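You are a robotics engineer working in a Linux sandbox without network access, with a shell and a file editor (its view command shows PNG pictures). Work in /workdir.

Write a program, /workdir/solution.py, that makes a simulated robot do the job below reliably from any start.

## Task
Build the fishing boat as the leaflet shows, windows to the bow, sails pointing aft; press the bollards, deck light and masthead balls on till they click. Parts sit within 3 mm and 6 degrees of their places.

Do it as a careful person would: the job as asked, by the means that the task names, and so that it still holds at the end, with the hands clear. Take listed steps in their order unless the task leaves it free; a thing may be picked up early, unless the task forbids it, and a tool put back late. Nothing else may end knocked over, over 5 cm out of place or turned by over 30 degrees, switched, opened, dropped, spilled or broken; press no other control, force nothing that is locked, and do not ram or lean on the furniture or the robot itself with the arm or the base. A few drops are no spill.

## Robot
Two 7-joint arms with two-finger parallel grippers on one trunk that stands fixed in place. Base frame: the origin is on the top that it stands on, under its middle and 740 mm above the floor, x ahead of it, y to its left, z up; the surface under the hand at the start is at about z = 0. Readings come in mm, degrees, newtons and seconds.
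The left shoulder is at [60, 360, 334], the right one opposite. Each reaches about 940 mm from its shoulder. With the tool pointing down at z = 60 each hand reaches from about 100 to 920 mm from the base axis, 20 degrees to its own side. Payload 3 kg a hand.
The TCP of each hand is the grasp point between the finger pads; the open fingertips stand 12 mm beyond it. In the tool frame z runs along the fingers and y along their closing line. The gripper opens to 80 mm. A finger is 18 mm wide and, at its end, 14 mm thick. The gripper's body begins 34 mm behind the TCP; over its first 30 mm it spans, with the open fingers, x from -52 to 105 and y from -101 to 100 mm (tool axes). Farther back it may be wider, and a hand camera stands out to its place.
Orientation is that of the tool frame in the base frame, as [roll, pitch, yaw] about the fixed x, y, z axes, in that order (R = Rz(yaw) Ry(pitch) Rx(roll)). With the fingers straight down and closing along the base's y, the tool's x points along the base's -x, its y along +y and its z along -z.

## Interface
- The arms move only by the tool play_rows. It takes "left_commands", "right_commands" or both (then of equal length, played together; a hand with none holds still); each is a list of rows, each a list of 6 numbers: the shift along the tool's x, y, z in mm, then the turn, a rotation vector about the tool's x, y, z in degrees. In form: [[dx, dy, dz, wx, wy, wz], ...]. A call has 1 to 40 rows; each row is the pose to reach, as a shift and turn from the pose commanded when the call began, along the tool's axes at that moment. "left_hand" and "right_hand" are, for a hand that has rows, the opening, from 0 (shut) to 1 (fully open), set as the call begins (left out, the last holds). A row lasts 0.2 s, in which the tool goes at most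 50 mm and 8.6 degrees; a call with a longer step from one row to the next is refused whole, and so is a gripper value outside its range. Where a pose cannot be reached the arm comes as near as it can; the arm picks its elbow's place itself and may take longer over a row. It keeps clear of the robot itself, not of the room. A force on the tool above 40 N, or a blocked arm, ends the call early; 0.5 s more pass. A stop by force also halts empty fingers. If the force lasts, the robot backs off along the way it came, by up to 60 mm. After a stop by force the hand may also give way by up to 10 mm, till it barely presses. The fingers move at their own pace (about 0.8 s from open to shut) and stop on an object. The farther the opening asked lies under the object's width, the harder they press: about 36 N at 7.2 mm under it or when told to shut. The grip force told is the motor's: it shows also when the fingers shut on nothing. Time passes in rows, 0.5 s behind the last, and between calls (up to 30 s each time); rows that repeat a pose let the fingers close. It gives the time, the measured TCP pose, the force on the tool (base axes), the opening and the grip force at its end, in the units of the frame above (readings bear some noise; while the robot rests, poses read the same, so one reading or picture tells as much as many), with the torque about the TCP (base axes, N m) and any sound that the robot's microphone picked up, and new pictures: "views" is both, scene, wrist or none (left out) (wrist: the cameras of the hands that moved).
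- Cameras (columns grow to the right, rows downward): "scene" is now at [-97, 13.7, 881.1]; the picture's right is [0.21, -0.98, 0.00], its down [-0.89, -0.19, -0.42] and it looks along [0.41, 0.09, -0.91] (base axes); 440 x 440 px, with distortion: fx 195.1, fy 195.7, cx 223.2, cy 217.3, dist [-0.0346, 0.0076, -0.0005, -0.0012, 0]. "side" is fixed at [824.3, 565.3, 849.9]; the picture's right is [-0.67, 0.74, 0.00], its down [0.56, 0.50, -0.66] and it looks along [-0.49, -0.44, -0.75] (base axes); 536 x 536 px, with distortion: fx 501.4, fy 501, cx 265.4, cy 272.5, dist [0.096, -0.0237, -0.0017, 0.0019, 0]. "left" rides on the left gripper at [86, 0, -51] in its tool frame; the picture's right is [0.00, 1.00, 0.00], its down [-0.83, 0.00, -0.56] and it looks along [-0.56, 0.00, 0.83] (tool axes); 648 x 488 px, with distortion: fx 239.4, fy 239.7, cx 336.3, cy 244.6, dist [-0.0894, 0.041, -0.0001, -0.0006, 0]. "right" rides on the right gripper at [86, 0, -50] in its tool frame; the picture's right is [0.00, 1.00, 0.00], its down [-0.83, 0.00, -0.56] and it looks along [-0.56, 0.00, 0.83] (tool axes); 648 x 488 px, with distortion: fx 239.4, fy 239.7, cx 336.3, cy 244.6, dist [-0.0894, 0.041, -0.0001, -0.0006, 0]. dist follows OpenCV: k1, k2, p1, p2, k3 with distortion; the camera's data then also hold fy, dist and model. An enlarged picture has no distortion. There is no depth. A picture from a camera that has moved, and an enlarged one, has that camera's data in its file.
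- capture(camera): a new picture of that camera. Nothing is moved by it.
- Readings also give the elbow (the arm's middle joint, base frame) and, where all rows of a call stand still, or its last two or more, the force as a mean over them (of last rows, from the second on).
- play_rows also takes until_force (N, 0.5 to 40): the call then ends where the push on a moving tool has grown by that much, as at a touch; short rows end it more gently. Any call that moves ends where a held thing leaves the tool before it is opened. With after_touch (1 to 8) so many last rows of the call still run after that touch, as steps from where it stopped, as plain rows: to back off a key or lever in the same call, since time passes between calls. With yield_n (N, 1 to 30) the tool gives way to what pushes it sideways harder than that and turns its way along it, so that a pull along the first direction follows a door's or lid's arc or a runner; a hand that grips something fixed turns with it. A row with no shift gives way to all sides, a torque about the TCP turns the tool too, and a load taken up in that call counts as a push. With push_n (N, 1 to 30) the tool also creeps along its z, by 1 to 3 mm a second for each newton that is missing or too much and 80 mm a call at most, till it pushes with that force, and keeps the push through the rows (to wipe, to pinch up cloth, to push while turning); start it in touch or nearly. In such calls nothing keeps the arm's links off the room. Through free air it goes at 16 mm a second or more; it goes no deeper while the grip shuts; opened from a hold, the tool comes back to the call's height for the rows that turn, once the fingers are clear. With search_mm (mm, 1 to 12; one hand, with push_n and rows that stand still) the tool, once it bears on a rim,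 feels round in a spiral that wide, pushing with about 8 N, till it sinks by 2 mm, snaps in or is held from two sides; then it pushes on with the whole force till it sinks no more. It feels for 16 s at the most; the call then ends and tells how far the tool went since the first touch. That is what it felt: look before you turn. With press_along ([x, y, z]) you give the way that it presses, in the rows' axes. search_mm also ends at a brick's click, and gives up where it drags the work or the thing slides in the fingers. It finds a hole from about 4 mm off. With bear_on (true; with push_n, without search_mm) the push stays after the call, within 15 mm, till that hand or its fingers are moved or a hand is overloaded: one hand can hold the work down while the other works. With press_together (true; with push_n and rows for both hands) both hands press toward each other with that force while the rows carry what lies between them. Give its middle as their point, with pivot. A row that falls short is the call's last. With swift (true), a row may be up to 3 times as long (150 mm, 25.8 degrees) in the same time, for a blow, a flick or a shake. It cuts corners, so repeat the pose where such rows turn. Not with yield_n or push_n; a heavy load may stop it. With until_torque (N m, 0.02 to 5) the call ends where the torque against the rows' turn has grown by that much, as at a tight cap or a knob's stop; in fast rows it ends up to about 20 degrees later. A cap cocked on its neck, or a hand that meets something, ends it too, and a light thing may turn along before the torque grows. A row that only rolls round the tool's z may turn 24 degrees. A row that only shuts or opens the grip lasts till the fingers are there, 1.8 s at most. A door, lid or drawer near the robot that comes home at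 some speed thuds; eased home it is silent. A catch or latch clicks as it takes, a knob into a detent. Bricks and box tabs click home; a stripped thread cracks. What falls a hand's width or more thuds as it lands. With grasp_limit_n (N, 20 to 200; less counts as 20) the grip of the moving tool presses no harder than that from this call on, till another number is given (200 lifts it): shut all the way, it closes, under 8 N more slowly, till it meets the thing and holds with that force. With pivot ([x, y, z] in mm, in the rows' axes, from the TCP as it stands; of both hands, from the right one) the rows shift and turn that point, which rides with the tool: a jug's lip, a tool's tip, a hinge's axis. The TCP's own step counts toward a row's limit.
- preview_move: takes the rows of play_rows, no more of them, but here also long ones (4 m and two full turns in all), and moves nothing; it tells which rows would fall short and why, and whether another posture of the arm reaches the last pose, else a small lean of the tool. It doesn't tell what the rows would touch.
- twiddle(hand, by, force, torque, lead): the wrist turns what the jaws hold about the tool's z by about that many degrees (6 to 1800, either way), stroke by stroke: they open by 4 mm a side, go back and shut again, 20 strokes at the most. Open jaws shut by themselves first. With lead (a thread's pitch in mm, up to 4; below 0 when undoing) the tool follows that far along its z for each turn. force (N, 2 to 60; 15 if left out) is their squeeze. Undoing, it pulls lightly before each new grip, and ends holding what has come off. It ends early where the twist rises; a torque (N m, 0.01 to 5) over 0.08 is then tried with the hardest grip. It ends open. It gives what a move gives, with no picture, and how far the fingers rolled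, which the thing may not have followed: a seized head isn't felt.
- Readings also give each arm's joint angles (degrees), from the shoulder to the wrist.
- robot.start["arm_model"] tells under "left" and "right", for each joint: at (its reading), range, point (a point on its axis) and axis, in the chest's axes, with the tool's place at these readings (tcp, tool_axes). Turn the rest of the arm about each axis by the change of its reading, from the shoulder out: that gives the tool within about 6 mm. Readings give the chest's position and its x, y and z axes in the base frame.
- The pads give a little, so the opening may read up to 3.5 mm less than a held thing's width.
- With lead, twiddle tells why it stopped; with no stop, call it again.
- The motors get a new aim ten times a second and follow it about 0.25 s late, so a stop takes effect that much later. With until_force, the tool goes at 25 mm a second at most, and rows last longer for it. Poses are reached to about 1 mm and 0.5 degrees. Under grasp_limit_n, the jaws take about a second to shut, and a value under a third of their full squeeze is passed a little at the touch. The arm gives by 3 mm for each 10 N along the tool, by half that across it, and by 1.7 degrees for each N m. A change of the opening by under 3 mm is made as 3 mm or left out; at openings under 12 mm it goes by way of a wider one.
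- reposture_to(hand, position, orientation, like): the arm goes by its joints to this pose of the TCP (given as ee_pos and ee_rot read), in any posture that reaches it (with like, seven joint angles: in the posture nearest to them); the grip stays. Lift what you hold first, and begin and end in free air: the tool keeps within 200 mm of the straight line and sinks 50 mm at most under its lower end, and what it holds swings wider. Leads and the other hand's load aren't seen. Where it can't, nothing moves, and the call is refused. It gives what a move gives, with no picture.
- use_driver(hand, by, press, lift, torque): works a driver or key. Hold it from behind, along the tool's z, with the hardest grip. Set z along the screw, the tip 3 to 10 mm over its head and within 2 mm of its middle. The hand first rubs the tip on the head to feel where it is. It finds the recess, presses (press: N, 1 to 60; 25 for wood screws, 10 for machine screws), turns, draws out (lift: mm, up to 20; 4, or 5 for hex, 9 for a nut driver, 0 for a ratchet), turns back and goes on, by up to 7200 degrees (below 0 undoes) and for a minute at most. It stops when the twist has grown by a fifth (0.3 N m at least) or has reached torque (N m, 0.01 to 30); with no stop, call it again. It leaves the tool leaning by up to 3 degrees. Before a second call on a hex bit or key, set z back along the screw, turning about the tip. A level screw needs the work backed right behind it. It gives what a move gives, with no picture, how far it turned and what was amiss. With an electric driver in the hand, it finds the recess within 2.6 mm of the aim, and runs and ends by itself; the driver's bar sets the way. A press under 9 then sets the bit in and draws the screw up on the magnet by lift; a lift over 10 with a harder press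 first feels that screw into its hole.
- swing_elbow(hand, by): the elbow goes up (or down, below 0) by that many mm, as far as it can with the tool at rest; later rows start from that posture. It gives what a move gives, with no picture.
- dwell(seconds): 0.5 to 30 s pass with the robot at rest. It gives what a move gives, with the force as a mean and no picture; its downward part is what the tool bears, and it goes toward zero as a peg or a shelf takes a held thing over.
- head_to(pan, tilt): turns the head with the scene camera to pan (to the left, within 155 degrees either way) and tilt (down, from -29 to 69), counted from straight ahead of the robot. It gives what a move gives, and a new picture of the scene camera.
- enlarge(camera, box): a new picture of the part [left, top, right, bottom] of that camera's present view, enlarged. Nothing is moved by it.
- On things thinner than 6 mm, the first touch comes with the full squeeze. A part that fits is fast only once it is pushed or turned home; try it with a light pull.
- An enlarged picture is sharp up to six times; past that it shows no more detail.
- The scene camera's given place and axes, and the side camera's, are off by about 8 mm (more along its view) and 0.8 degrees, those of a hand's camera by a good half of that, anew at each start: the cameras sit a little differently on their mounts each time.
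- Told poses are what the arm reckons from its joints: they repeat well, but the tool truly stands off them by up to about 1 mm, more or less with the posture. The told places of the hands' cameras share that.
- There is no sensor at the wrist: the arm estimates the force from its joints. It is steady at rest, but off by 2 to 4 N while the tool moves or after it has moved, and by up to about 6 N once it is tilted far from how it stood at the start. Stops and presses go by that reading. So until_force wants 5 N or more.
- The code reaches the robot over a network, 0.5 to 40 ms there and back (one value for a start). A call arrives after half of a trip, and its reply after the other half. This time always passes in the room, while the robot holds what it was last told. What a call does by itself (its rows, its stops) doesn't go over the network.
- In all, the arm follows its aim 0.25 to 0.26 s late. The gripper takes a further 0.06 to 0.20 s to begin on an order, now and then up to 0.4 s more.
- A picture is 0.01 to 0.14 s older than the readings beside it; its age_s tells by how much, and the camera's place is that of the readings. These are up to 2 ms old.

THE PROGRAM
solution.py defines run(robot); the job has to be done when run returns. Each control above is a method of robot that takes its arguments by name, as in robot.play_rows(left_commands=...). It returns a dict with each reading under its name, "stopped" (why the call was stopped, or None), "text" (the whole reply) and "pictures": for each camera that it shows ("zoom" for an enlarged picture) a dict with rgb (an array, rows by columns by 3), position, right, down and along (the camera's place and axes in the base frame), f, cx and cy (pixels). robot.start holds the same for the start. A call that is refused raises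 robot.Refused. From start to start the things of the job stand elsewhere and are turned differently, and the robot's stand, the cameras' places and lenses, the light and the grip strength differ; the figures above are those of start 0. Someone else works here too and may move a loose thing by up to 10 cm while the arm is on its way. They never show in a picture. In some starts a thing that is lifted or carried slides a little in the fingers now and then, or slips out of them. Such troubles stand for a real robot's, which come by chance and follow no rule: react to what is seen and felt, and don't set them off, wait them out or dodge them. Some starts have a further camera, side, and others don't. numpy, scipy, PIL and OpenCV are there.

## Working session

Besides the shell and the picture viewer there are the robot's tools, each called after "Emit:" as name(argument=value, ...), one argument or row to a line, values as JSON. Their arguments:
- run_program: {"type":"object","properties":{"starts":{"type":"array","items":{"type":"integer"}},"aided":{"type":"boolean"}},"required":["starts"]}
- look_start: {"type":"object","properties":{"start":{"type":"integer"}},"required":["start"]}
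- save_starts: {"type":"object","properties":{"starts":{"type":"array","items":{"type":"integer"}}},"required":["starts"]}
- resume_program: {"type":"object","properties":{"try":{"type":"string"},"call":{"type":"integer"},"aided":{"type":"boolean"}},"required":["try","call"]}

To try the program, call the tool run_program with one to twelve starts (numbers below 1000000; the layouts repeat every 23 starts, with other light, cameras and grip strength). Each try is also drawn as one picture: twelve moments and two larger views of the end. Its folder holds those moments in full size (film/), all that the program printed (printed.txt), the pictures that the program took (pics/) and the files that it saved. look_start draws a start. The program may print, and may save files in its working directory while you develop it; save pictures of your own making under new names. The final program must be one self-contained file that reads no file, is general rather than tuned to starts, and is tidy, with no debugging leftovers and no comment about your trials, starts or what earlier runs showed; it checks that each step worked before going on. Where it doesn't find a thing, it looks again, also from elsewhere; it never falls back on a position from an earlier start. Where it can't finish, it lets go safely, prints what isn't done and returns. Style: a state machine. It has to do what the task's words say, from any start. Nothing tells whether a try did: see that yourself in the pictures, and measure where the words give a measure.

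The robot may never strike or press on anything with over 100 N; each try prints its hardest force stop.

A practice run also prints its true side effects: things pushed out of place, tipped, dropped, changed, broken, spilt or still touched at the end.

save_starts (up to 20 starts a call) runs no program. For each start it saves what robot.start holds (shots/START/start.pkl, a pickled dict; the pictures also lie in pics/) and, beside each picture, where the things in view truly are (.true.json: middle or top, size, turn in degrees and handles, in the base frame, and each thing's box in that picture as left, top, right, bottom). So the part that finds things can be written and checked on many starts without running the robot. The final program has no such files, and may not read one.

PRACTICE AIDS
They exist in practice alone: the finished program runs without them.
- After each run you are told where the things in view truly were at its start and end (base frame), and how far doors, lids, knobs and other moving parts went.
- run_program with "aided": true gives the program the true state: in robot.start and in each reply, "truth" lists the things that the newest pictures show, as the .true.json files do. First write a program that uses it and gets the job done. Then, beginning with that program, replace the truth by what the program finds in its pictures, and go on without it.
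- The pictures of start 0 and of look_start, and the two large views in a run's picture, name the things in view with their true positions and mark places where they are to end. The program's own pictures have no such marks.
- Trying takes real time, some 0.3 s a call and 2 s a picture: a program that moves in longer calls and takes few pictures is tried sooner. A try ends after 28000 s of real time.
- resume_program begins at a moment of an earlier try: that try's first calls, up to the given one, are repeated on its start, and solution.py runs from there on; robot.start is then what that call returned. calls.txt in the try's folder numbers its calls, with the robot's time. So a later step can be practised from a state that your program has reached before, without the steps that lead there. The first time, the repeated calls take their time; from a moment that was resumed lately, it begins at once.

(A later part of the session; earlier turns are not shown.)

```bash
cd /workdir && grep -n "BLOCKED" runs/020_start1/log.txt | cut -c1-120 | head -8; awk '/== plan fore mast/{f=1} f' runs/020_start1/log.txt | grep -v "find:\|track\|examine\|ringed\|identify\|transfer:" | head -150 | cut -c1-175 | grep -n "rows\|measure_\|BLOCK\|== plan\|find_again" | sed 's/until_force/uf/; s/-0\.0/0/g; s/0\.0/0/g' | head -100 | cut -d: -f2- | cut -c1-160 | tail -72
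```

```text
191:[122] BLOCKED a part is nowhere to be seen
260:[139] BLOCKED a part slipped out of the right hand
492:[303] BLOCKED the part is not where it was
938:[670] BLOCKED no way to press on the white sail
960:[682] BLOCKED a part slipped out of the left hand
1051:[735] BLOCKED a part is nowhere to be seen
1138:[790] BLOCKED a part is nowhere to be seen
1236:[847] BLOCKED a part is nowhere to be seen
   [580] l rows7 [  0.1   0.  -74.9   0.    0.    0. ] uf=14 -> [434.9, 495.2, 203.7] F [0.4, 1.0, -0.1] w 9.8 35.6 
[584]   measure_grip: [0, -0.1, 0, 0, -0.5, 0] share 0.73 slid 0.51 [-1.5, 0, 6.8, -0.1, -10.1, 0] part (327.24 -69.46 122.50 | yaw -30.9 lean 0.3) 0.5s
[585]   measure_grip: [0, 0, 0, 0, -0.1, 0] share 0.70 slid 0.50 [-2.2, 0, 7.5, -0.1, -11.7, 0] part (328.06 -69.95 122.49 | yaw -30.8 lean 0.5) 0.4s
[585]   measure_seat: (327.84 -69.19 62.45 | yaw 89.3 lean 0) hull (329.60 66.41 0.47 | yaw 89.3 lean 0) 0.5s
   [586] l rows3 [-0.3  0.4 22.  -0.1  0.4 -0. ] uf=14 -> [328.1, -69.0, 216.0] F [-0.9, -0.5, 1.6] w 9.8 35.9 
[587]   measure_grip: [0, 0, 0, 0, 0.1, 0] share 0.73 slid 0.75 [-3.8, 0, 0, 0, 3.1, 0] part (327.86 -69.30 99.68 | yaw -30.8 lean 0.4) 0.5s
   [588] l rows5 [-0.   0.   6.7  0.   0.   0. ] uf=7 -> [328.6, -69.3, 209.9] F [-0.5, -1.0, 1.9] w 9.8 35.8 
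   [589] l rows8 [-0.1  0.  30.5  0.   0.   0. ] uf=7 -> [328.8, -69.0, 179.4] F [-0.7, -0.1, 0.6] w 9.8 35.4 
   [590] l rows1 [0. 0. 0. 0. 0. 0.] left_hand=0.21 -> [328.8, -69.0, 179.4] F [-0.5, 0.2, 0.8] w 16.8 0.1 
   [591] l rows5 [  0.3   0.3 -59.5   0.    0.    0. ]  -> [328.4, -69.1, 238.9] F [0.3, -0.3, -0.8] w 16.8 0.2 
[592]   measure_fitted: 0.7925921355672565 off [09, 05, -0.39] [0, 0.1, 0] 0.1s
[592] == plan mast collar t=679
   [595] l rows1 [0. 0. 0. 0. 0. 0.] left_hand=0.39 -> [473.5, 247.4, 89.9] F [-0.6, -0.5, -0.6] w 30.8 0 
[597]   find_again: (471.99 247.17 00 | yaw 0 lean 0) 0.1s
   [598] l rows4 [-10.2  -0.3  39.    0.    0.1  -0. ] uf=10 -> [472.8, 247.3, 49.8] F [0.1, 0.3, 0.5] w 30.8 0.1 
   [600] l rows8 [-9.2 -0.4 33.9  0.   0.1  0. ] uf=10 -> [472.9, 246.9, 14.9] F [-0.8, 0.4, 1.7] w 30.8 0.1 
   [602] l rows1 [0. 0. 0. 0. 0. 0.] left_hand=0 -> [472.9, 246.9, 14.8] F [-0.7, 0.3, 1.6] w 18.2 36.5 
   [603] l rows7 [ 19.4   0.  -72.8   0.    0.    0. ]  -> [473.3, 247.4, 90] F [-0.1, 0, -1.1] w 18.2 36.3 
[607]   measure_grip: [-0.1, -0.1, 0, 0, -0.5, 0] share 0.77 slid 0.77 [-0.1, -0.1, 0, 0, -0.5, 0] part (331.41 168.79 228.03 | yaw -30.5 lean 0.5) 0.2s
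[608]   measure_grip: [0, 0, 0, 0, -0.1, 0] share 0.72 slid 0.72 [0, 0, 0, 0, -0.1, 0] part (331.42 168.72 228.12 | yaw -30.5 lean 0.6) 0.2s
[608]   measure_seat: (331.18 169.07 85.46 | yaw 89.1 lean 0.3) hull (329.69 66.42 0.44 | yaw 89.1 lean 0) 0.3s
   [609] l rows3 [-5.6  0.2 22.  -0.1  0.3 -0. ] uf=14 -> [331.9, 169.1, 219.7] F [0.4, 0, 0.5] w 17.8 35.9 
[610]   measure_grip: [0, 0, 0, 0, -0.1, 0] share 0.77 slid 0.77 [0, 0, 0, 0, -0.1, 0] part (331.25 169.32 205.12 | yaw -30.5 lean 0.7) 0.2s
   [611] l rows5 [-1.9  0.   6.9  0.   0.   0. ] uf=7 -> [332.2, 168.8, 212.9] F [0.3, 0.1, 1.0] w 17.8 36.1 
   [612] l rows10 [-9.6  0.  35.7  0.   0.   0. ] uf=7 -> [332.3, 168.7, 175.6] F [0.1, 0.7, 0.9] w 17.8 36.5 
   [613] l rows1 [0. 0. 0. 0. 0. 0.] left_hand=0.32 -> [332.3, 168.7, 175.6] F [-0.1, 0.4, 1.1] w 25.9 0 
   [614] l rows6 [ 17.5   0.  -65.    0.    0.    0. ]  -> [331.7, 169.2, 243.4] F [-0.8, 0.4, -0.4] w 25.9 0 
[615]   measure_fitted: 0.6489536335575767 off [04, 08, 0.92] [-0.2, 0.1, 0] 0.1s
[615] == plan orange sail t=704
   [620] r rows1 [0. 0. 0. 0. 0. 0.] right_hand=0.35 -> [366.5, 345.1, 172.7] F [-1.1, -0.3, -0.7] w 27.6 0 
[622]   find_again: (365.65 345.46 12.01 | yaw -89.1 lean 0.4) 0.2s
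   [623] r rows4 [-0.7  0.4 39.8  0.1  0.3 -0.3] uf=10 -> [365.8, 345.6, 133.5] F [-1.2, -0.9, 1.6] w 27.6 0.1 
   [625] r rows8 [-0.2 -0.2 35.6  0.   0.7  0.2] uf=10 -> [366.1, 345.4, 97.1] F [-0.5, -0.8, 0.6] w 27.6 0.1 
   [627] r rows1 [0. 0. 0. 0. 0. 0.] right_hand=0 -> [365.9, 345.7, 97.4] F [-0.1, -0.8, 0.9] w 15.0 36.1 
   [628] r rows7 [  1.6   0.1 -75.4   0.    0.    0. ] uf=14 -> [365.9, 345.3, 173.0] F [0.2, -1.2, -0.8] w 15.0 36.3 
[632]   measure_grip: [0, -0.2, 0, 0.2, 0.3, 0.4] share 0.62 slid 0.51 [1.5, 0, -0.8, 0, 8.0, 0] part (331.35 168.73 227.71 | yaw 88.7 lean 0.3) 0.2s
[633]   measure_grip: [0, 0, 0, 0.1, -0.1, 0] share 0.66 slid 0.67 [-3.7, 0.1, 1.5, 0.1, 1.7, -0.4] part (331.33 168.49 227.71 | yaw 88.6 lean 0.2) 0.3s
[633]   measure_seat: (330.64 169.36 101.48 | yaw 88.9 lean 0.4) hull (328.56 66.52 0.47 | yaw 88.9 lean 0) 0.4s
   [634] r rows3 [ 1.7 -0.9 22.2 -0.1 -0.5 -0.3] uf=14 -> [330.7, 170.7, 290.7] F [-0.7, 0.9, 1.2] w 15.0 35.8 
[635]   measure_grip: [0, 0.1, 0, 0, 0.1, 0.1] share 0.65 slid 0.68 [0, 0.1, 0.7, 0, 0, -0.2] part (330.26 170.32 205.07 | yaw 89.0 lean 0.3) 0.2s
   [636] r rows5 [0.  0.  7.1 0.  0.  0. ] uf=7 -> [330.8, 170.8, 284.2] F [-1.3, 0.1, 0.8] w 15.0 35.5 
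   [637] r rows25 [ 0.3 -0.  96.7  0.   0.   0. ] uf=7 -> [331.1, 170.1, 187.5] F [-1.2, -0.1, 0.6] w 15.0 36.4 
   [638] r rows1 [0. 0. 0. 0. 0. 0.] right_hand=0.29 -> [331.1, 170.2, 187.4] F [-1.4, -0.3, 1.0] w 23.1 0.1 
   [639] r rows11 [  -1.3    0.2 -125.8    0.     0.     0. ]  -> [330.6, 169.6, 313.4] F [-0.9, 0, 0.5] w 23.1 0.1 
[640]   measure_fitted: 0.7151280444626399 off [0.3, -0.29, 2.42] [0, 0.3, 0.6] 0.1s
[640] == plan white sail t=740
   [646] l rows1 [0. 0. 0. 0. 0. 0.] left_hand=0.35 -> [364.6, 459.8, 157.4] F [0.1, -0.2, -0.5] w 29.0 0.2 
[648]   find_again: (364.84 460.20 12.04 | yaw -89.3 lean 0.6) 0.2s
   [649] l rows4 [-0.8 -0.5 40.7 -0.1  1.   0.1] uf=10 -> [365.0, 460.4, 116.8] F [-0.3, 0.1, 0.7] w 29.0 0 
   [651] l rows8 [-1.   0.3 35.1 -0.1  0.1 -0.5] uf=10 -> [365.3, 461.3, 81.6] F [-0.9, -0.5, 1.8] w 29.0 0.1 
   [653] l rows1 [0. 0. 0. 0. 0. 0.] left_hand=0 -> [365.2, 461.2, 81.6] F [-0.9, -0.6, 1.6] w 15.0 35.8 
   [654] l rows7 [  1.2   0.5 -76.1   0.    0.    0. ] uf=14 -> [364.1, 461.2, 157.9] F [-1.1, 0.1, -1.2] w 15.0 36.2 
[661]   measure_grip: [0, 0, 0, 0, 0.6, 0] share 0.78 slid 0.84 [-0.8, -0.1, 0.7, -0.1, 2.2, 0.1] part (325.41 -68.18 227.46 | yaw 89.0 lean 0.7) 0.2s
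[662]   measure_grip: [0, 0, 0, 0, -0.4, -0.1] share 0.79 slid 0.80 [-0.8, 0, 0.7, 0, -0.2, -0.1] part (325.36 -68.65 227.45 | yaw 89.1 lean 0.3) 0.2s
[662]   measure_seat: (327.63 -68.98 97.54 | yaw 89.1 lean 0.5) hull (329.75 66.35 0.57 | yaw 89.1 lean 0) 0.3s
   [663] l rows3 [ 0.6  2.4 21.9  0.  -0.7  0. ] uf=14 -> [328.6, -68.6, 275.4] F [-0.5, 0.3, 0.7] w 15.0 35.9 
[664]   measure_grip: [0, 0, 0, 0, 0.5, 0] share 0.77 slid 0.82 [-0.9, 0, 0.7, -0.1, 2.1, 0.1] part (328.39 -67.84 205.02 | yaw 89.1 lean 0.4) 0.2s
   [665] l rows5 [0.1 0.  7.  0.  0.  0. ] uf=7 -> [328.5, -68.8, 268.7] F [-0.6, -0.1, 0.9] w 15.0 36.2 
   [666] l rows23 [ 0.6  0.  90.2  0.   0.   0. ] uf=7 -> [327.9, -69.3, 178.3] F [-0.2, 0.9, 1.0] w 15.0 35.7 
   [667] l rows1 [0. 0. 0. 0. 0. 0.] left_hand=0.29 -> [327.8, -69.2, 178.3] F [-0.2, 1.2, 0.8] w 23.1 0 
   [668] l rows10 [  -1.9   -0.  -119.6    0.     0.     0. ]  -> [328.6, -69.2, 298.4] F [0.5, 0.9, -0.8] w 23.1 0 
[669]   measure_fitted: 0.40489738101468614 off [0.25, -0.11, 7.52] [0, 0.4, -2.4] 0.1s
   [670] l rows1 [0. 0. 0. 0. 0. 0.] left_hand=0 -> [328.2, -69.2, 298.2] F [0.1, 0.9, -1.2] w 0 27.2 
[670] BLOCKED no way to press on the white sail
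[670] == plan white sail t=786
   [672] l rows1 [0. 0. 0. 0. 0. 0.] left_hand=0.35 -> [327.9, -68.5, 255.8] F [-0.7, 1.0, 0.6] w 28.0 0 
[675]   find_again: (327.91 -67.87 105.06 | yaw 80.8 lean 0.2) 0.3s
   [676] l rows4 [ 0.8  0.3 40.  -0.2  0.3  5.8] uf=10 -> [327.9, -68.2, 216.6] F [-0.1, 0.9, 0.9] w 28.0 0 
   [678] l rows8 [-0.   0.1 35.9  0.3  0.   0.3] uf=10 -> [328.7, -67.7, 180.3] F [-0.9, 0.5, 0.6] w 28.0 0.1 
   [680] l rows1 [0. 0. 0. 0. 0. 0.] left_hand=0 -> [328.7, -67.8, 180.2] F [-1.1, 0.6, 0.9] w 14.7 36.0 
   [681] l rows7 [  0.5  -0.3 -75.9   0.    0.    0. ] uf=14 -> [328.2, -67.7, 256.2] F [-0.3, -0.5, -1.1] w 14.7 35.8 
[682] BLOCKED a part slipped out of the left hand
```

```bash
cd /workdir && python3 dev/pic.py 20_0 3 0.7 432 433 435 && cp v/a.png v/b.png && python3 dev/pic.py 20_9 3 0.7 92 97 98 && python3 mont.py v/c.png 1 1 v/b.png v/a.png
```

```text
(no output)
```

View /workdir/v/c.png

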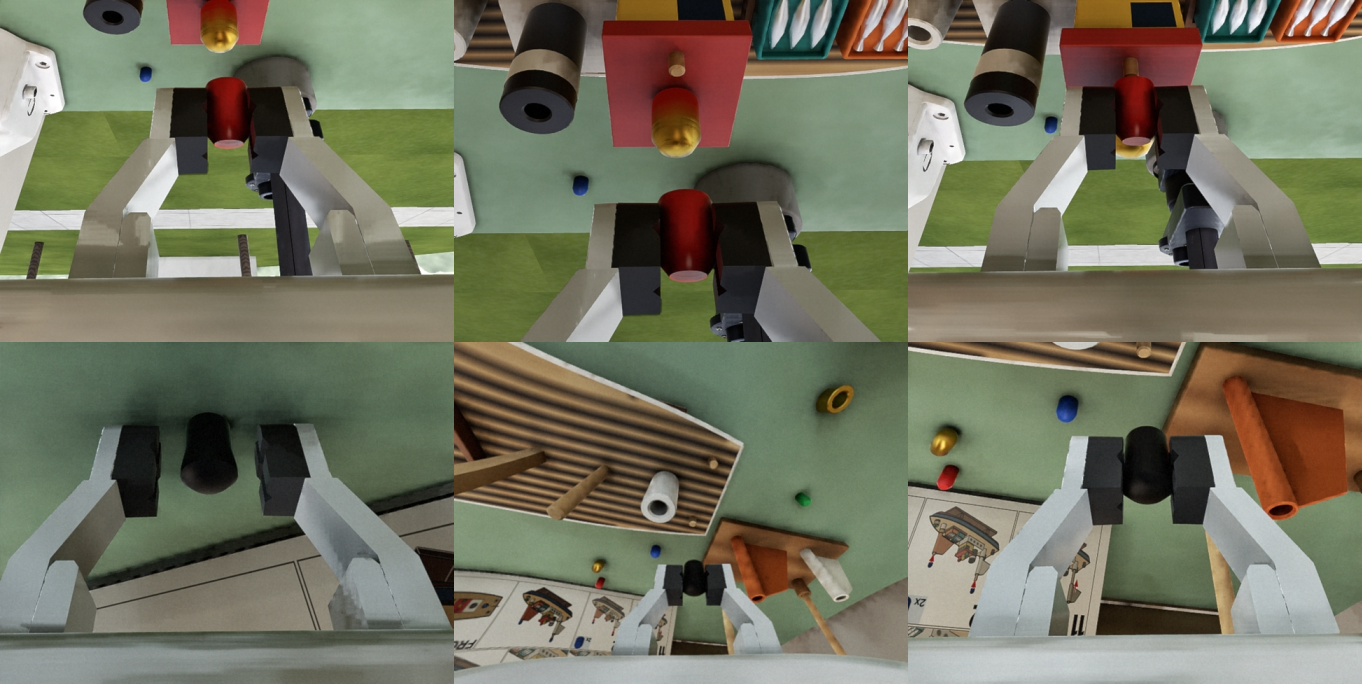

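```bash
cd /workdir && sed -n '236,262p' runs/020_start1/log.txt | grep -v "examine\|ringed" | cut -c1-200; grep -n "^\[30[0-3]\]\|\[30[0-3]\]" runs/020_start1/log.txt | cut -c1-170 | head; python3 dev/pic.py 20_1 3 0.7 664 669 675 640 301 303
```

```text
[128]   transfer: right cost 5.1 (pick 1.0 place 4.0) w16/28 grip [-5.6  0.  13. ] tilt 90 slant 0/90 q [ 18.   8.   2. 154.  -1.  18. -82.] -> [ 42.  55.   4.  73.  23. 138.  21.] z 141 idle 0 0.3s
[128]   transfer: left cost 6.3 (pick 4.3 place 1.3) w13/25 grip [-1.   0.  14.8] tilt 15 slant 15/15 q [  1.  13.   4. 143. -23.  35. -35.] -> [ 70.  -4. -21. 145.  13.  50.  40.] z 143 idle 0 0.2s
[128]   transfer: left cost 3.7 (pick 1.9 place 1.1) w13/25 grip [-0.  -0.  14.5] tilt 0 slant 0/0 q [  2.  17. -10. 140.   7.  24. -90.] -> [  71.   -5.  -22.  147.   -3.   37. -129.] z 142 idle 0 0.
[128]   transfer: right cost 5.0 (pick 4.3 place 0.7) w10/22 grip [  0.   0. 116.] tilt 0 slant 0/0 q [62. 64. -1. 37.  1. 79. 31.] -> [ 62.  15.   1. 115.  -0.  50. -41.] z 178 idle 0 0.1s
[128]   transfer: left cost 3.7 (pick 2.4 place 0.6) w10/22 grip [  0.   0. 116.] tilt 0 slant 0/0 q [ -7. -14. -13. 155.  -5.  38.  14.] -> [ 60.  -0.  -2. 134.  -0.  46.  27.] z 178 idle 0 0.1s
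[128]   transfer: right cost 12.2 (pick 3.1 place 9.0) w19/31 grip [ 1.   0.  14.8] tilt 15 slant 15/15 q [52. 57.  2. 65. 11. 68. 48.] -> [ 59.  21.   1. 102.   8.  70.  28.] z 175 idle 0 0.9s
[128]   transfer: right cost 5.6 (pick 1.4 place 4.2) w16/28 grip [-0.  0. 86.] tilt 0 slant 0/0 q [ 68.  51.  -2.  64.   2.  65. -25.] -> [  11.   15.   56.  109.  -14.   62. -197.] z 187 idle 0 0.1s
[128]   transfer: left cost 10.7 (pick 5.4 place 4.7) w16/28 grip [-0.  0. 70.] tilt 0 slant 0/0 q [ 103.   43. -108.  165.   59.   49.   32.] -> [ 60.  -5.  -2. 130.  -0.  55. -33.] z 177 idle 0 0.4s
[128]   transfer: right cost 5.5 (pick 5.1 place 0.3) w15/27 grip [-0. -0. 14.] tilt 0 slant 0/0 q [ 79.  52. -35.  87.  35.  53.  48.] -> [ 62.  13.   1. 114.  -0.  54.  19.] z 206 idle 0 0.1s
[128]   transfer: left cost 6.2 (pick 4.8 place 0.7) w15/27 grip [ 0.  0. 14.] tilt 0 slant 0/0 q [  -3.    2.   15.  164.   -2.   14. -106.] -> [  63.   -2.   -5.  133.   -0.   49. -153.] z 206 idle 
[128]   transfer: right cost 3.2 (pick 2.7 place 0.5) w22/34 grip [-0.  0. 17.] tilt 0 slant 0/0 q [ 24.  -0.   0. 166.   0.  14. -81.] -> [ 65.  29.  -0. 110.   0.  41. -25.] z 79 idle 0 0.1s
[128] == approach winch drum t=158
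[128]   find: right 1 legs p1.0 to [ 24.  -0.   0. 166.   0.  14. -81.] tcp [ 374. -221.   92.] 0.0s
   [131] r rows1 [0. 0. 0. 0. 0. 0.] right_hand=0.42 -> [374.1, -221.0, 92.2] F [-1.1, 0.2, -0.1] w 34.3 0.1 
[132]   track: hull True (329.24 67.65 0.00 | yaw 89.3 lean 0.0) 0.1s
[133]   find_again: (374.41 -221.34 -0.00 | yaw -0.0 lean 0.0) 0.1s
[133] == take winch drum t=175
   [134] r rows4 [ 0.7 -0.2 40.1  0.1  0.2 -0. ] until_force=10 -> [373.9, -221.5, 52.1] F [-1.3, -0.4, 2.1] w 34.3 0.1 
[135]   triangulate: 2 (374.40 -221.24 -0.18 | yaw 105.0 lean 0.0) share 0.81 in tool [0.08, -0.59, 52.29]
   [136] r rows8 [ 0.  -0.6 35.3  0.1  0.2 -0. ] until_force=10 -> [375.0, -221.4, 16.4] F [-1.3, -0.2, 1.2] w 34.3 0.0 
[137]   triangulate: 3 (374.47 -221.38 0.07 | yaw 105.0 lean 0.0) share 0.79 in tool [-0.03, 0.45, 16.37]
   [138] r rows1 [0. 0. 0. 0. 0. 0.] right_hand=0.0 -> [375.1, -221.5, 16.5] F [-1.3, -0.2, 1.2] w 21.7 36.1 
   [139] r rows7 [  0.4  -0.1 -75.6   0.    0.    0. ]  -> [375.2, -221.4, 72.8] F [0.0, -1.0, -0.7] w 0.0 25.8 stopped in row 6 (right hand): the held thing left the tool; the commanded pose is now t
[139] BLOCKED a part slipped out of the right hand
[139] == recover winch drum t=182
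[139] == search winch drum t=182
488:   [300] l rows4 [-10.    0.6  39.2  -0.2   0.3   0.1] until_force=10 -> [84.1, -156.2, 63.4] F [-0.1, 0.0, 0.8] w 66.1 0.1 
489:[301]   triangulate: 2 (81.69 -148.80 -0.30 | yaw 101.8 lean 0.0) share 0.91 in tool [-23.82, 0.04, 59.91]
490:   [302] l rows8 [-9.6  0.2 33.9  0.3 -0.1  0.2] until_force=10 -> [83.9, -155.5, 28.3] F [-0.9, 0.4, 0.8] w 66.1 0.1 
491:[303]   triangulate: 3 (81.70 -148.83 -0.27 | yaw 101.8 lean 0.0) share 0.22 in tool [-14.4, 0.79, 26.24]
492:[303] BLOCKED the part is not where it was
493:[303] == recover deckhouse t=357
```

View /workdir/v/a.png

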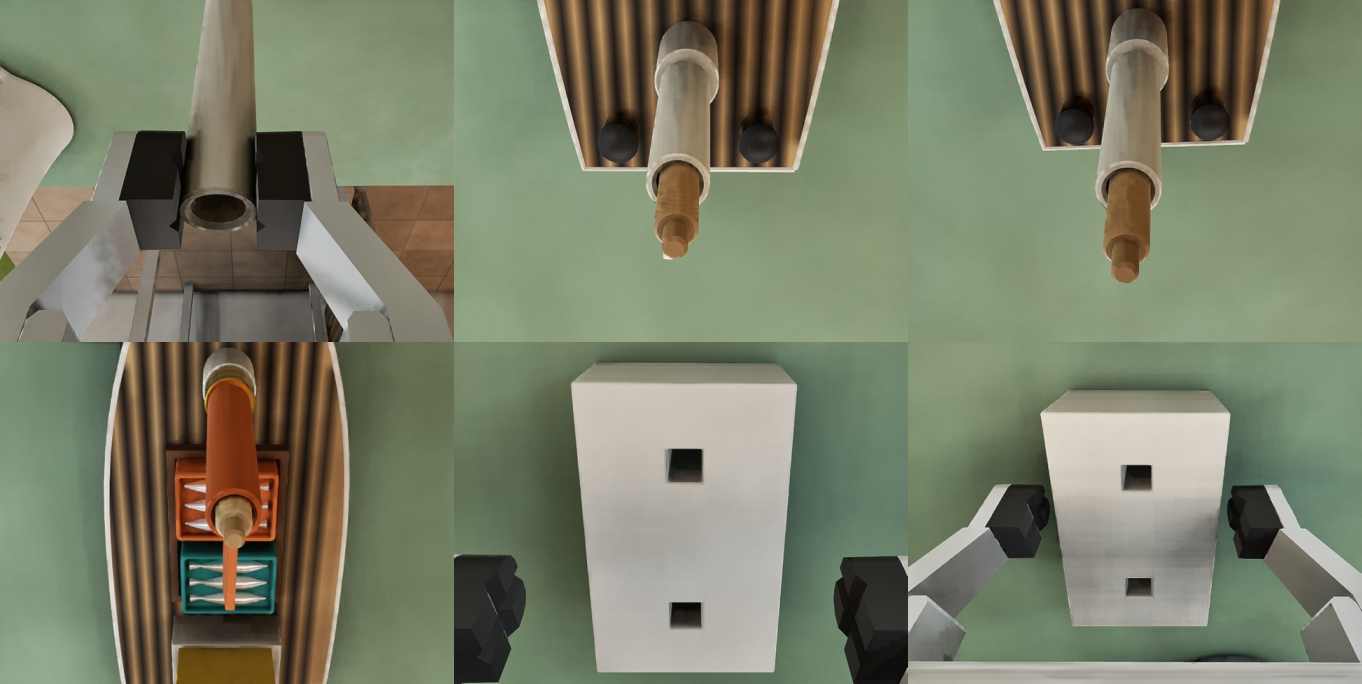

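```bash
cd /workdir && grep -h "END sim" runs/020_start*/log.txt; python3 - <<'EOF'
import re,glob,collections
import numpy as np
S=collections.defaultdict(list); F=collections.defaultdict(list)
for f in sorted(glob.glob('runs/020_start*/log.txt')):
    step=''
    for l in open(f):
        m=re.match(r'\[\d+\] == \w+ (.*) t=',l)
        if m: step=m[1]
        m=re.match(r'\[(\d+)\]   measure_grip: (\[.*?\]) share (\S+) slid (\S+) (\[.*?\])',l)
        if m:
            x=np.array(eval(m[2])); S[step].append(float(m[3]))
            if np.abs(x[:3]).max()>0.9 or np.abs(x[3:]).max()>2.5 or float(m[4])>float(m[3])+.1: print(f[5:15],m[1],step,m[2],m[3],m[4],m[5])
        m=re.search(r'measure_fitted: (\S+) off (\[.*?\]) (\[.*?\])',l)
        if m: F[step].append('%.2f/%.1f'%(float(m[1]),eval(m[2])[2]))
for k in S: print(k[:12],'%.2f-%.2f'%(min(S[k]),max(S[k])),*F[k])
EOF
grep -h "next_target" runs/020_start1/log.txt | head -12 | cut -c1-150 | tail -3; grep -n "def draw" -A12 dev/lib.py
```

```text
[441] END sim 552 real 1327 cpu 72
[2283] END sim 3015 real 5493 cpu 445
[465] END sim 497 real 1322 cpu 46
[103] END sim 126 real 304 cpu 20
020_start0 309 smokestack [-2.2, -0.0, 2.3, -0.1, 0.7, 0.0] 0.41 0.72 [-2.2, -0.0, 2.3, -0.1, 0.7, 0.0]
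020_start0 394 deck light [-0.8, -0.0, -0.0, -0.0, 3.5, -0.0] 0.49 0.69 [-0.8, -0.0, -0.0, -0.0, 3.5, -0.0]
020_start0 429 red side lamp [0.8, -0.1, -0.8, 0.0, -4.0, -0.0] 0.43 0.77 [0.8, -0.1, -0.8, 0.0, -4.0, -0.0]
020_start0 433 red side lamp [2.4, -0.1, -1.5, -0.0, -4.0, 0.0] 0.47 0.88 [2.4, -0.1, -1.5, -0.0, -4.0, 0.0]
020_start1 238 orange fish load [-1.6, -0.2, 0.7, 0.1, -0.2, -0.1] 0.39 0.59 [-1.6, -0.2, 0.7, 0.1, -0.2, -0.1]
020_start1 268 teal fish load [-1.4, -0.0, 0.0, 0.0, 0.1, -0.0] 0.30 0.54 [-1.4, -0.0, 0.0, 0.0, 0.1, -0.0]
020_start1 441 deck light [-2.2, 0.1, 3.7, -0.0, -8.2, 0.0] 0.23 0.78 [-2.2, 0.1, 3.7, -0.0, -8.2, 0.0]
020_start1 508 red side lamp [-0.0, -0.0, -0.0, -0.0, 0.0, -0.0] 0.82 0.92 [4.5, 0.1, -2.3, -0.0, -7.9, 0.0]
020_start1 529 green side lamp [1.5, -0.0, -0.8, 0.0, -8.0, -0.0] 0.47 0.69 [1.5, -0.0, -0.8, 0.0, -8.0, -0.0]
020_start2 235 deckhouse [-2.1, -0.0, -1.5, 0.0, 0.0, -0.1] 0.60 0.94 [-2.1, -0.0, -1.5, 0.0, 0.0, -0.1]
020_start2 404 red side lamp [-5.3, -0.0, 1.5, 0.0, 11.9, 0.0] 0.12 0.68 [-5.3, -0.0, 1.5, 0.0, 11.9, 0.0]
020_start2 414 red side lamp [5.3, -0.0, -0.8, -0.0, -12.0, 0.0] 0.67 0.84 [5.3, -0.0, -0.8, -0.0, -12.0, 0.0]
020_start9 98 port bollard [7.5, -0.1, -1.5, 0.0, -24.0, -0.0] 0.29 0.44 [7.5, -0.1, -1.5, 0.0, -24.0, -0.0]
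winch drum 0.72-0.83 0.76/-0.1 0.79/0.5 0.76/-0.2 0.76/-0.2
port bollard 0.22-0.47 0.53/0.8 0.57/-0.2 0.52/-0.3
starboard bo 0.33-0.47 0.77/0.2 0.42/-0.8 0.32/-0.3
orange fish  0.39-0.69 0.63/-1.3 0.59/-1.6 0.40/-0.0
teal fish lo 0.30-0.60 0.58/-1.0 0.46/3.8 0.39/7.0 0.60/-1.7
deckhouse 0.60-0.94 0.80/-0.7 0.94/-0.3 0.96/-0.2
smokestack 0.41-0.75 0.60/-1.2 0.58/-0.5 0.59/-0.6
wheelhouse 0.79-0.94 0.74/-0.7 0.89/-0.5 0.74/-2.2
cabin roof 0.70-0.80 0.75/-0.6 0.75/-0.7 0.64/-1.4
deck light 0.23-0.72 0.61/2.0 0.32/1.6 0.35/7.5 0.21/8.5
red side lam 0.12-0.91 0.78/0.7 0.83/0.2
green side l 0.47-0.66 0.85/-0.3
fore mast 0.73-0.78 0.80/-0.5
aft mast 0.70-0.73 0.79/-0.4
mast collar 0.72-0.77 0.65/0.9
orange sail 0.62-0.66 0.72/2.4
white sail 0.77-0.79 0.40/7.5
[85]   next_target: [250.  60.   0.] missing ['orange fish load'] 0.0s
[88]   next_target: [610. 350.   0.] missing ['orange fish load'] 0.0s
[94]   next_target: [  70. -210.    0.] missing ['orange fish load'] 0.0s
13:def draw(view,items,scale=1):
14-    im=cv2.resize(view.rgb[:,:,::-1],None,fx=scale,fy=scale,interpolation=cv2.INTER_CUBIC).copy()
15-    for shape,pose in items:
16-        s=Sight(view,shape,inverse(view.pose)@pose,3000)
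17-        if not len(s.points): continue
18-        off,cl=s.edges(2)
19-        for p,o,c in zip(s.pixels,off,cl):
20-            cv2.circle(im,tuple(np.round(((p+.5)*scale-.5)*8).astype(int)),6,(0,255,0) if abs(o)<1.3 and c>.4 else (255,0,255),-1,cv2.LINE_AA,3)
21-    return im
22-KINDS={}
23-for _s in STEPS:
24-    n=_s.name
25-    for w in ('port ','starboard ','fore ','aft '): n=n.replace(w,'')
```

```bash
cd /workdir && cat > dev/seg.sh <<'EOF'
#!/bin/bash
# seg.sh RUN_START from to : compact log lines between two call numbers
d=$(ls -d /workdir/runs/$(printf %03d ${1%_*})_start${1#*_}); python3 - "$d/log.txt" $2 $3 "$4" <<'PY'
import sys,re
f,a,b,pat=sys.argv[1],int(sys.argv[2]),int(sys.argv[3]),sys.argv[4]
for l in open(f):
    m=re.match(r'\s*\[(\d+)\]',l)
    if m and a<=int(m[1])<=b and not re.search('examine|ringed|find:|track:|settle',l) and (not pat or re.search(pat,l)):
        l=re.sub(r'-?0\.0\b(?!\d)','0',l); l=re.sub(r'\s+',' ',l).replace('until_force','uf').replace('-0. ','0 ').replace(' 0. ',' 0 '); l=re.sub(r' \d+\.\ds ?$','',l)
        print(l.strip()[:175])
PY
EOF
chmod +x dev/seg.sh; dev/seg.sh 20_2 335 416 | grep -v "transfer\|== " | awk '!/rows1 /||NR%3==0' | tail -48
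```

```text
[339] measure_grip: [-0.1, 0, 0, 0, -0.4, 0] share 0.63 slid 0.72 [-0.7, 0, 0, 0, 0.3, 0] part (279.58 141.71 177.85 | yaw -178.0 lean 0.4)
[340] measure_grip: [-0.1, 0, 0, 0, 0.1, 0] share 0.62 slid 0.58 [-1.5, 0, 0, 0, 3.5, 0] part (279.62 141.73 177.72 | yaw -178.0 lean 0.3)
[340] measure_seat: (279.41 143.13 128.19 | yaw -87.7 lean 0) hull (281.16 100.20 0.18 | yaw -87.7 lean 0)
[341] l rows5 [-38.5 1.5 0.1 0 0.1 -0.3] uf=14 -> [285.1, 143.4, 152.9] F [-1.5, 2.4, 0.1] w 15.0 42.2
[342] measure_grip: [0, 0, 0, 0, -0.1, 0] share 0.67 slid 0.59 [0, 0, -0.8, 0, 3.7, 0] part (279.88 142.89 139.66 | yaw -178.0 lean 0.3)
[343] l rows6 [-8. 0 0 0 0. 0.] uf=7 -> [284.4, 144.1, 146.8] F [-1.7, 2.5, -2.6] w 15.0 41.7 stopped in row 6 (left hand): the force on the tool changed by as much as was ask
[346] l rows1 [-1.4 0.1 0.1 0 0. 0 ] -> [284.3, 143.8, 146.2] F [-2.0, 3.7, 10.7] w 15.0 42.3
[349] l rows1 [-1.4 0 0 0. 0 0. ] -> [284.2, 143.8, 146.2] F [-1.8, 3.2, -3.9] w 15.0 41.7
[352] l rows1 [-1.4 0.2 -0.1 0 0. 0 ] -> [284.3, 143.8, 145.9] F [-1.9, 3.6, 11.9] w 15.0 41.6
[355] l rows1 [12. 0.1 0.1 0 0. 0 ] -> [284.1, 144.8, 151.1] F [-0.6, 3.9, -2.8] w 15.0 41.7
[357] l rows4 [39.6 0.2 0 0. 0 0. ] -> [284.6, 144.5, 190.5] F [-3.0, 2.3, -0.6] w 23.0 0.1
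[358] measure_fitted: 0.3492244289706858 off [0.06, 0, 7.5] [0, 0, 0]
[364] r rows16 [-0.1 -0.4 75.7 0 0. 0 ] uf=7 right_hand=0 -> [279.8, 143.0, 169.8] F [0.6, -0.4, -0.8] w 0 29.5
[365] r rows1 [ 0 0 1.4 0 0. 0 ] -> [279.5, 143.0, 168.5] F [0.7, -0.3, -0.6] w 0 29.0
[368] r rows1 [ 0 0 1.4 0 0. 0 ] -> [280.1, 143.0, 166.1] F [0.9, -1.2, 4.3] w 0 29.2
[371] r rows1 [ 0.2 -0.2 1.4 0 0. 0 ] -> [281.0, 142.8, 164.9] F [1.4, -1.9, 9.8] w 0 29.3
[374] r rows1 [ 0.3 -0.2 1.4 0 0. 0 ] -> [282.1, 142.7, 164.5] F [0.7, -3.4, 16.5] w 0 29.6
[377] r rows1 [ 0.5 -0.3 1.4 0 0. 0 ] -> [282.4, 141.9, 164.1] F [0.6, -4.4, 23.9] w 0 29.3
[380] r rows7 [ -0.4 -0.1 -81.9 0 0. 0 ] -> [280.8, 139.2, 244.0] F [0.3, -1.2, 0.6] w 0 29.0
[381] measure_fitted: 0.21312505354449873 off [0.06, 0.03, 8.46] [0, 0, 0]
[390] find_again: (263.47 487.43 -0.00 | yaw 0 lean 0)
[391] l rows4 [-9.5 0.9 39.4 0.1 0.2 -0.2] uf=10 -> [263.9, 488.1, 49.3] F [0.1, 2.2, 0.3] w 25.0 0
[392] triangulate: 2 (263.42 487.42 0.17 | yaw 15.0 lean 0) share 0.49 in tool [-11.68, -0.27, 47.64]
[393] l rows7 [-8.9 -0.3 33. 0 0.1 0.3] uf=10 -> [263.8, 487.6, 14.8] F [-0.5, 2.2, 0.3] w 25.0 0.1
[394] triangulate: 3 (263.60 487.32 0.48 | yaw 15.0 lean 0) share 0.79 in tool [-3.26, 0.08, 14.09]
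[396] l rows7 [ 19.6 -0.5 -73.1 0 0. 0 ] -> [264.2, 487.7, 91.3] F [0.1, 0.7, -0.5] w 11.8 41.9
[398] REFUSED reposture_to it found no way there; nothing moved
[404] measure_grip: [-5.3, 0, 1.5, 0, 11.9, 0] share 0.12 slid 0.68 [-5.3, 0, 1.5, 0, 11.9, 0] part (302.31 143.57 176.39 | yaw 2.2 lean 11.6)
[407] measure_grip: [0, 0.1, 0, 0, 0, 0] share 0.65 slid 0.37 [9.0, 0, -0.8, 0, -23.9, 0] part (300.02 143.58 178.27 | yaw 2.2 lean 0.3)
[408] measure_grip: [0, 0, 0, 0, 0.1, 0] share 0.49 slid 0.59 [9.0, 0, -1.5, 0, -19.8, 0] part (299.86 143.54 178.24 | yaw 2.2 lean 0.3)
[408] measure_seat: (300.06 146.79 128.10 | yaw -87.6 lean 0) hull (281.41 102.84 0.20 | yaw -87.6 lean 0)
[409] l rows6 [-2.6 3.3 40.1 -0.1 -0.3 0 ] uf=14 -> [298.8, 144.7, 159.8] F [0.8, 1.9, 1.2] w 11.8 42.2 stopped in row 6 (left hand): the force on the tool changed by as much 
[410] measure_grip: [0, 0, 0, 0, -0.1, 0] share 0.65 slid 0.63 [-2.3, 0, 0, 0, 7.8, 0] part (303.56 144.06 143.82 | yaw 2.2 lean 0.7)
[412] measure_grip: [0, 0, 0, 0, 0, 0] share 0.65 slid 0.60 [-2.3, 0, 0, 0, 7.8, 0] part (303.27 144.35 143.64 | yaw 2.5 lean 0.6)
[414] measure_grip: [5.3, 0, -0.8, 0, -12.0, 0] share 0.67 slid 0.84 [5.3, 0, -0.8, 0, -12.0, 0] part (301.22 144.00 146.36 | yaw 2.5 lean 12.6)
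[415] l rows3 [ 1.5 -0.1 -34.3 0 0. 0 ] -> [297.7, 145.0, 193.7] F [-0.7, 1.3, -2.0] w 11.8 41.9
```

```bash
cd /workdir && dev/seg.sh 20_2 343 355 | cut -c1-130 | awk '{print $1,$4,$5,$6,$(NF-12),$0}' | sed 's/.*-> //' | cut -c1-48 | tr '\n' ';'; python3 dev/pic.py 20_2 4 0.55 340 342 358 381 394 404 410 414
```

```text
[284.4, 144.1, 146.8] F [-1.7, 2.5, -2.6] w 15.0;[284.4, 144.1, 146.8] F [-4.2, 2.4, 1.9] w 15.0 ;[284.4, 144.1, 146.6] F [-2.2, 3.5, 8.4] w 15.0 ;[284.3, 143.8, 146.2] F [-2.0, 3.7, 10.7] w 15.0;[284.3, 143.8, 145.9] F [-1.7, 3.8, 13.1] w 15.0;[284.2, 143.8, 146.0] F [-1.8, 2.2, -11.4] w 15.;awk: cmd. line:1: (FILENAME=- FNR=7) fatal: attempt to access field -6
```

View /workdir/v/a.png

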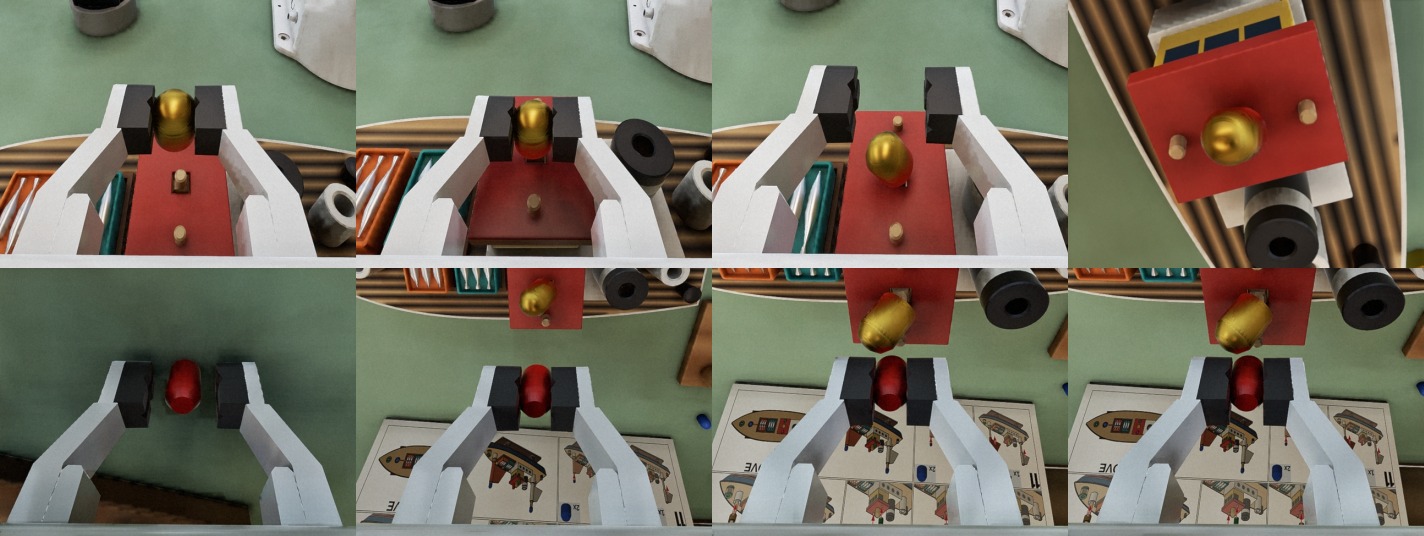

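```bash
cd /workdir && cat > dev/fz.py <<'EOF'
import sys,re,glob
# fz.py RUN_START step : z/force trace of the set_on..check phases
a,b=sys.argv[1].split('_'); on=False; out=[]
for l in open(glob.glob(f'/workdir/runs/{int(a):03d}_start{b}')[0]+'/log.txt'):
    m=re.match(r'\[(\d+)\] == (\w+) (.*) t=',l)
    if m:
        on=sys.argv[2] in m[3] and m[2] in('set_on','press','push_home','set_aside','let_go')
        if on and m[2]!='let_go': out.append(f'\n[{m[1]}] {m[2]}:')
    m=re.search(r'measure_seat: \((\S+) (\S+) (\S+)',l)
    if m: seat=m.groups()
    m=re.search(r'measure_grip.*part \((\S+) (\S+) (\S+) \| yaw \S+ lean (\S+)\)',l)
    if m and on: out.append('part-seat(%.1f %.1f %.1f l%s)'%(*(float(p)-float(s) for p,s in zip(m.groups(),seat)),m[4]))
    m=re.search(r'-> \[(.*?)\] F \[(.*?)\] w \S+ \S+(.*)',l)
    if m and on:
        p=m[1].split(', '); F=m[2].split(', '); out.append(f'{p[2]}:{F[2]}'+(f'({F[0]},{F[1]})' if len(sys.argv)>3 else '')+('S' if 'stopped' in m[3] else '')+('!' if 'snap' in m[3] or 'click' in m[3] else ''))
print(*out)
EOF
for s in 0 1 2; do python3 dev/fz.py 20_$s "deck light"; dev/seg.sh 20_$s 300 460 "transfer" | grep "w16\|w20" | tail -1 | cut -c1-100; done; python3 dev/fz.py 20_0 "port boll"; python3 dev/fz.py 20_1 "teal";  python3 dev/fz.py 20_0 "teal"; python3 dev/fz.py 20_2 "teal"; python3 dev/fz.py 20_1 "red side"
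```

```text
[397] set_on: 152.9:-2.0 part-seat(-0.6 0.2 10.5 l0.2) 147.8:-1.1S 147.8:2.8 146.7:7.1 146.4:8.8 145.8:11.1 143.0:8.7! 143.0:-9.9 
[406] press: 143.2:-12.1 143.2:-1.3 192.6:-3.2
[378] transfer: left cost 4.1 (pick 1.0 place 3.1) w16/28 grip [-5.6 0 13. ] tilt 90 slant 0/90 q [ 

[446] set_aside: 25.6:1.6 17.9:0.7 17.9:1.0 93.9:-0.8 
[467] set_on: 152.7:-4.8 part-seat(0.2 -0.0 11.0 l0.2) 147.5:-3.3S 147.5:-0.1 147.5:3.0 147.0:8.0 146.0:10.6 145.9:12.1 145.9:-6.1 
[476] press: 145.9:-3.1 145.9:3.0 145.9:6.2 145.9:9.3 145.3:14.3 144.8:16.3 142.5:13.1! 142.4:-9.6 142.3:-3.3 193.6:-4.2
[450] transfer: right cost 4.5 (pick 0.5 place 4.0) w16/28 grip [-5.6 0 13. ] tilt 90 slant 0/90 q [

[340] set_on: 152.9:0.1 part-seat(0.5 -0.2 11.5 l0.3) 146.8:-2.6S 146.8:1.9 146.6:8.4 146.2:10.7 145.9:13.1 146.0:-11.4 
[348] press: 146.2:-3.9 146.2:1.5 146.2:5.5 145.9:11.9 145.1:14.7 144.6:18.6 151.1:-2.8 151.0:-2.6 190.5:-0.6 
[358] push_home: 190.4:-0.6 169.8:-0.8 168.5:-0.6 167.5:0.2 166.6:2.4 166.1:4.3 165.6:6.5 165.5:9.0 164.9:9.8 164.7:12.6 164.6:14.2 164.5:16.5 164.4:20.4 164.2:21.6 164.1:23.9 163.7:28.3 164.0:3.6 244.0:0.6
[320] transfer: left cost 4.9 (pick 1.7 place 2.4) w16/28 grip [-5.6 0 13. ] tilt 90 slant 0/90 q [ 

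[152] set_on: 90.1:0.8 part-seat(0.7 0.2 11.0 l0.2) 83.8:1.2 
[155] press: 82.6:2.5 80.9:3.1 80.2:3.2 79.8:4.4 79.6:8.8 79.6:10.2 79.6:12.7 79.5:17.2 79.5:19.1 79.4:19.9 78.1:22.1! 78.2:5.7 78.2:2.8 128.3:0.2

[269] set_on: 99.3:1.8 part-seat(0.2 -0.0 11.3 l0.1) 90.8:1.4 89.2:1.7 89.0:1.2 137.7:0.0 
[276] push_home: 137.5:0.0 103.5:1.3 102.7:2.1 101.3:2.5 99.7:2.3 98.7:2.5 98.3:5.2 98.3:7.7 98.2:12.5 98.2:13.5 98.2:18.2 98.1:1.2 180.2:0.0

[240] set_aside: 31.4:0.6 24.3:1.8 24.2:1.3 100.2:-0.1 
[258] set_on: 98.2:1.9 part-seat(0.4 0.3 10.4 l0.1) 91.1:1.5 87.8:0.2 87.8:0.4 137.6:0.2

[211] set_on: 98.9:1.3 part-seat(0.2 0.2 10.4 l0.3) 91.1:-0.1 88.8:-0.1 88.8:0.0 137.7:-0.5

[506] set_on: 152.7:1.0 part-seat(0.1 -0.0 9.7 l0.3) 145.2:1.9 143.5:1.9 143.5:2.0 194.3:-0.6
```

```bash
cd /workdir && cat > dev/grips.py <<'EOF'
# collects (view, kind, before) of every measure_grip call of a run by replaying it with the source it ran with
import sys; A=sys.argv[1:]; sys.argv=['x']; exec(open('/workdir/dev/replay.py').read().split("if __name__")[0])
import io,copy
LOG=io.StringIO(); out=[]
def pack(view):
    v=copy.copy(view); d=dict(v.__dict__); d.update(_hsv=None,_masks={},_tensors={},robot=None,screens=None); return d
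_mg=Scout.measure_grip
def mg(s,h,v):
    out.append(dict(what='grip',run=RUN,call=REC.n,kind=kname(h.load.kind),view=pack(v),grip=h.grip.copy(),planned=B.transfer.hold['grip'].copy(),opening=h.opening,pick=B.transfer.pick.pose)); return _mg(s,h,v)
Scout.measure_grip=mg
_mf=Scout.measure_fitted
def mf(s,h,st):
    out.append(dict(what='fitted',run=RUN,call=REC.n+1,step=st.name,snap=snapshot(B),opening=h.opening)); cv=s.close_view
    def c(*a): v=cv(*a); out[-1]['view']=pack(v); return v
    s.close_view=c; r=_mf(s,h,st); del s.close_view; return r
Scout.measure_fitted=mf
_tt=Scout.triangulate
def tt(views,part,pose):
    r=_tt(views,part,pose)
    if len(views)==3: out.append(dict(what='pick',run=RUN,call=REC.n,kind=kname(part.kind),views=[pack(v) for v in views],pose=r[0],opening=B.hand.opening))
    return r
Scout.triangulate=staticmethod(tt)
for a in A:
    RUN,upto=a.split(':'); out.clear(); replay(RUN,int(upto))
    for o in out:
        for v in o.get('views',[o.get('view')]):
            if v: v['rgb']=cv2.imencode('.png',v['rgb'])[1]
    pickle.dump(out,open(f'/workdir/dev/data_{RUN}.pkl','wb')); _print(RUN,len(out),REC.n,flush=True)
EOF
export OMP_NUM_THREADS=1; (python3 dev/grips.py 20_1:670 20_9:100 > /tmp/a.txt 2>&1 & python3 dev/grips.py 20_0:440 20_2:460 > /tmp/b.txt 2>&1; wait); tail -3 /tmp/a.txt /tmp/b.txt
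cat > dev/data.py <<'EOF'
import sys; A=sys.argv[1:]; sys.argv=['x']; exec(open('/workdir/dev/replay.py').read().split("if __name__")[0])
KIND={s.name:s.kind for s in STEPS}
def items(what,pat='*'):
    return [o for f in sorted(glob.glob(f'/workdir/dev/data_{pat}.pkl')) for o in pickle.load(open(f,'rb')) if o['what']==what]
def unpack(d,opening):
    v=View.__new__(View); v.__dict__.update(d); v.rgb=cv2.imdecode(d['rgb'],1); v._masks={}; v._tensors={}; v.screens=[]
    v.robot=[(PALM,v.tool),*((FINGER,v.tool@p) for p in finger_poses(opening))]; return v.balance(v.green)
def crop(v,shape,poses,S=300,label=''):
    px=v.project(carry(poses[0],shape.corners)); c=(px.min(0)+px.max(0))/2; r=np.ptp(px,axis=0).max()*.62; sc=S/2/r
    im=draw(v,[(shape,p) for p in poses],sc) if sc<4 else None
    im=cv2.getRectSubPix(im,(S,S),tuple((c*sc).tolist())); cv2.putText(im,label,(3,14),0,.45,(255,255,0),1); return im
def sheet(ims,cols,path='/workdir/v/a.png'):
    ims=list(ims)
    while len(ims)%cols: ims.append(0*ims[0])
    cv2.imwrite(path,np.vstack([np.hstack(ims[i:i+cols]) for i in range(0,len(ims),cols)]))
EOF
cat > /tmp/t.py <<'EOF'
exec(open('/workdir/dev/data.py').read())
ims=[]
for o in items('pick'):
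    if (o['run'],o['call']) in (('20_2',394),('20_9',92)):
        v=unpack(o['views'][-1],o['opening']); ims.append(crop(v,KIND[o['kind']].shape,[o['pose']],label=f"pick {o['run']} {o['call']}"))
for o in items('grip'):
    if (o['run'],o['call']) in (('20_2',404),('20_9',98),('20_0',429),('20_1',441),('20_0',309),('20_1',529),('20_1',238),('20_2',235)):
        v=unpack(o['view'],o['opening']); ims.append(crop(v,KIND[o['kind']].shape,[v.tool@inverse(o['grip'])],label=f"{o['run']} {o['call']}"))
sheet(ims,5)
EOF
python3 /tmp/t.py
```

```text
tail: option used in invalid context -- 3
```

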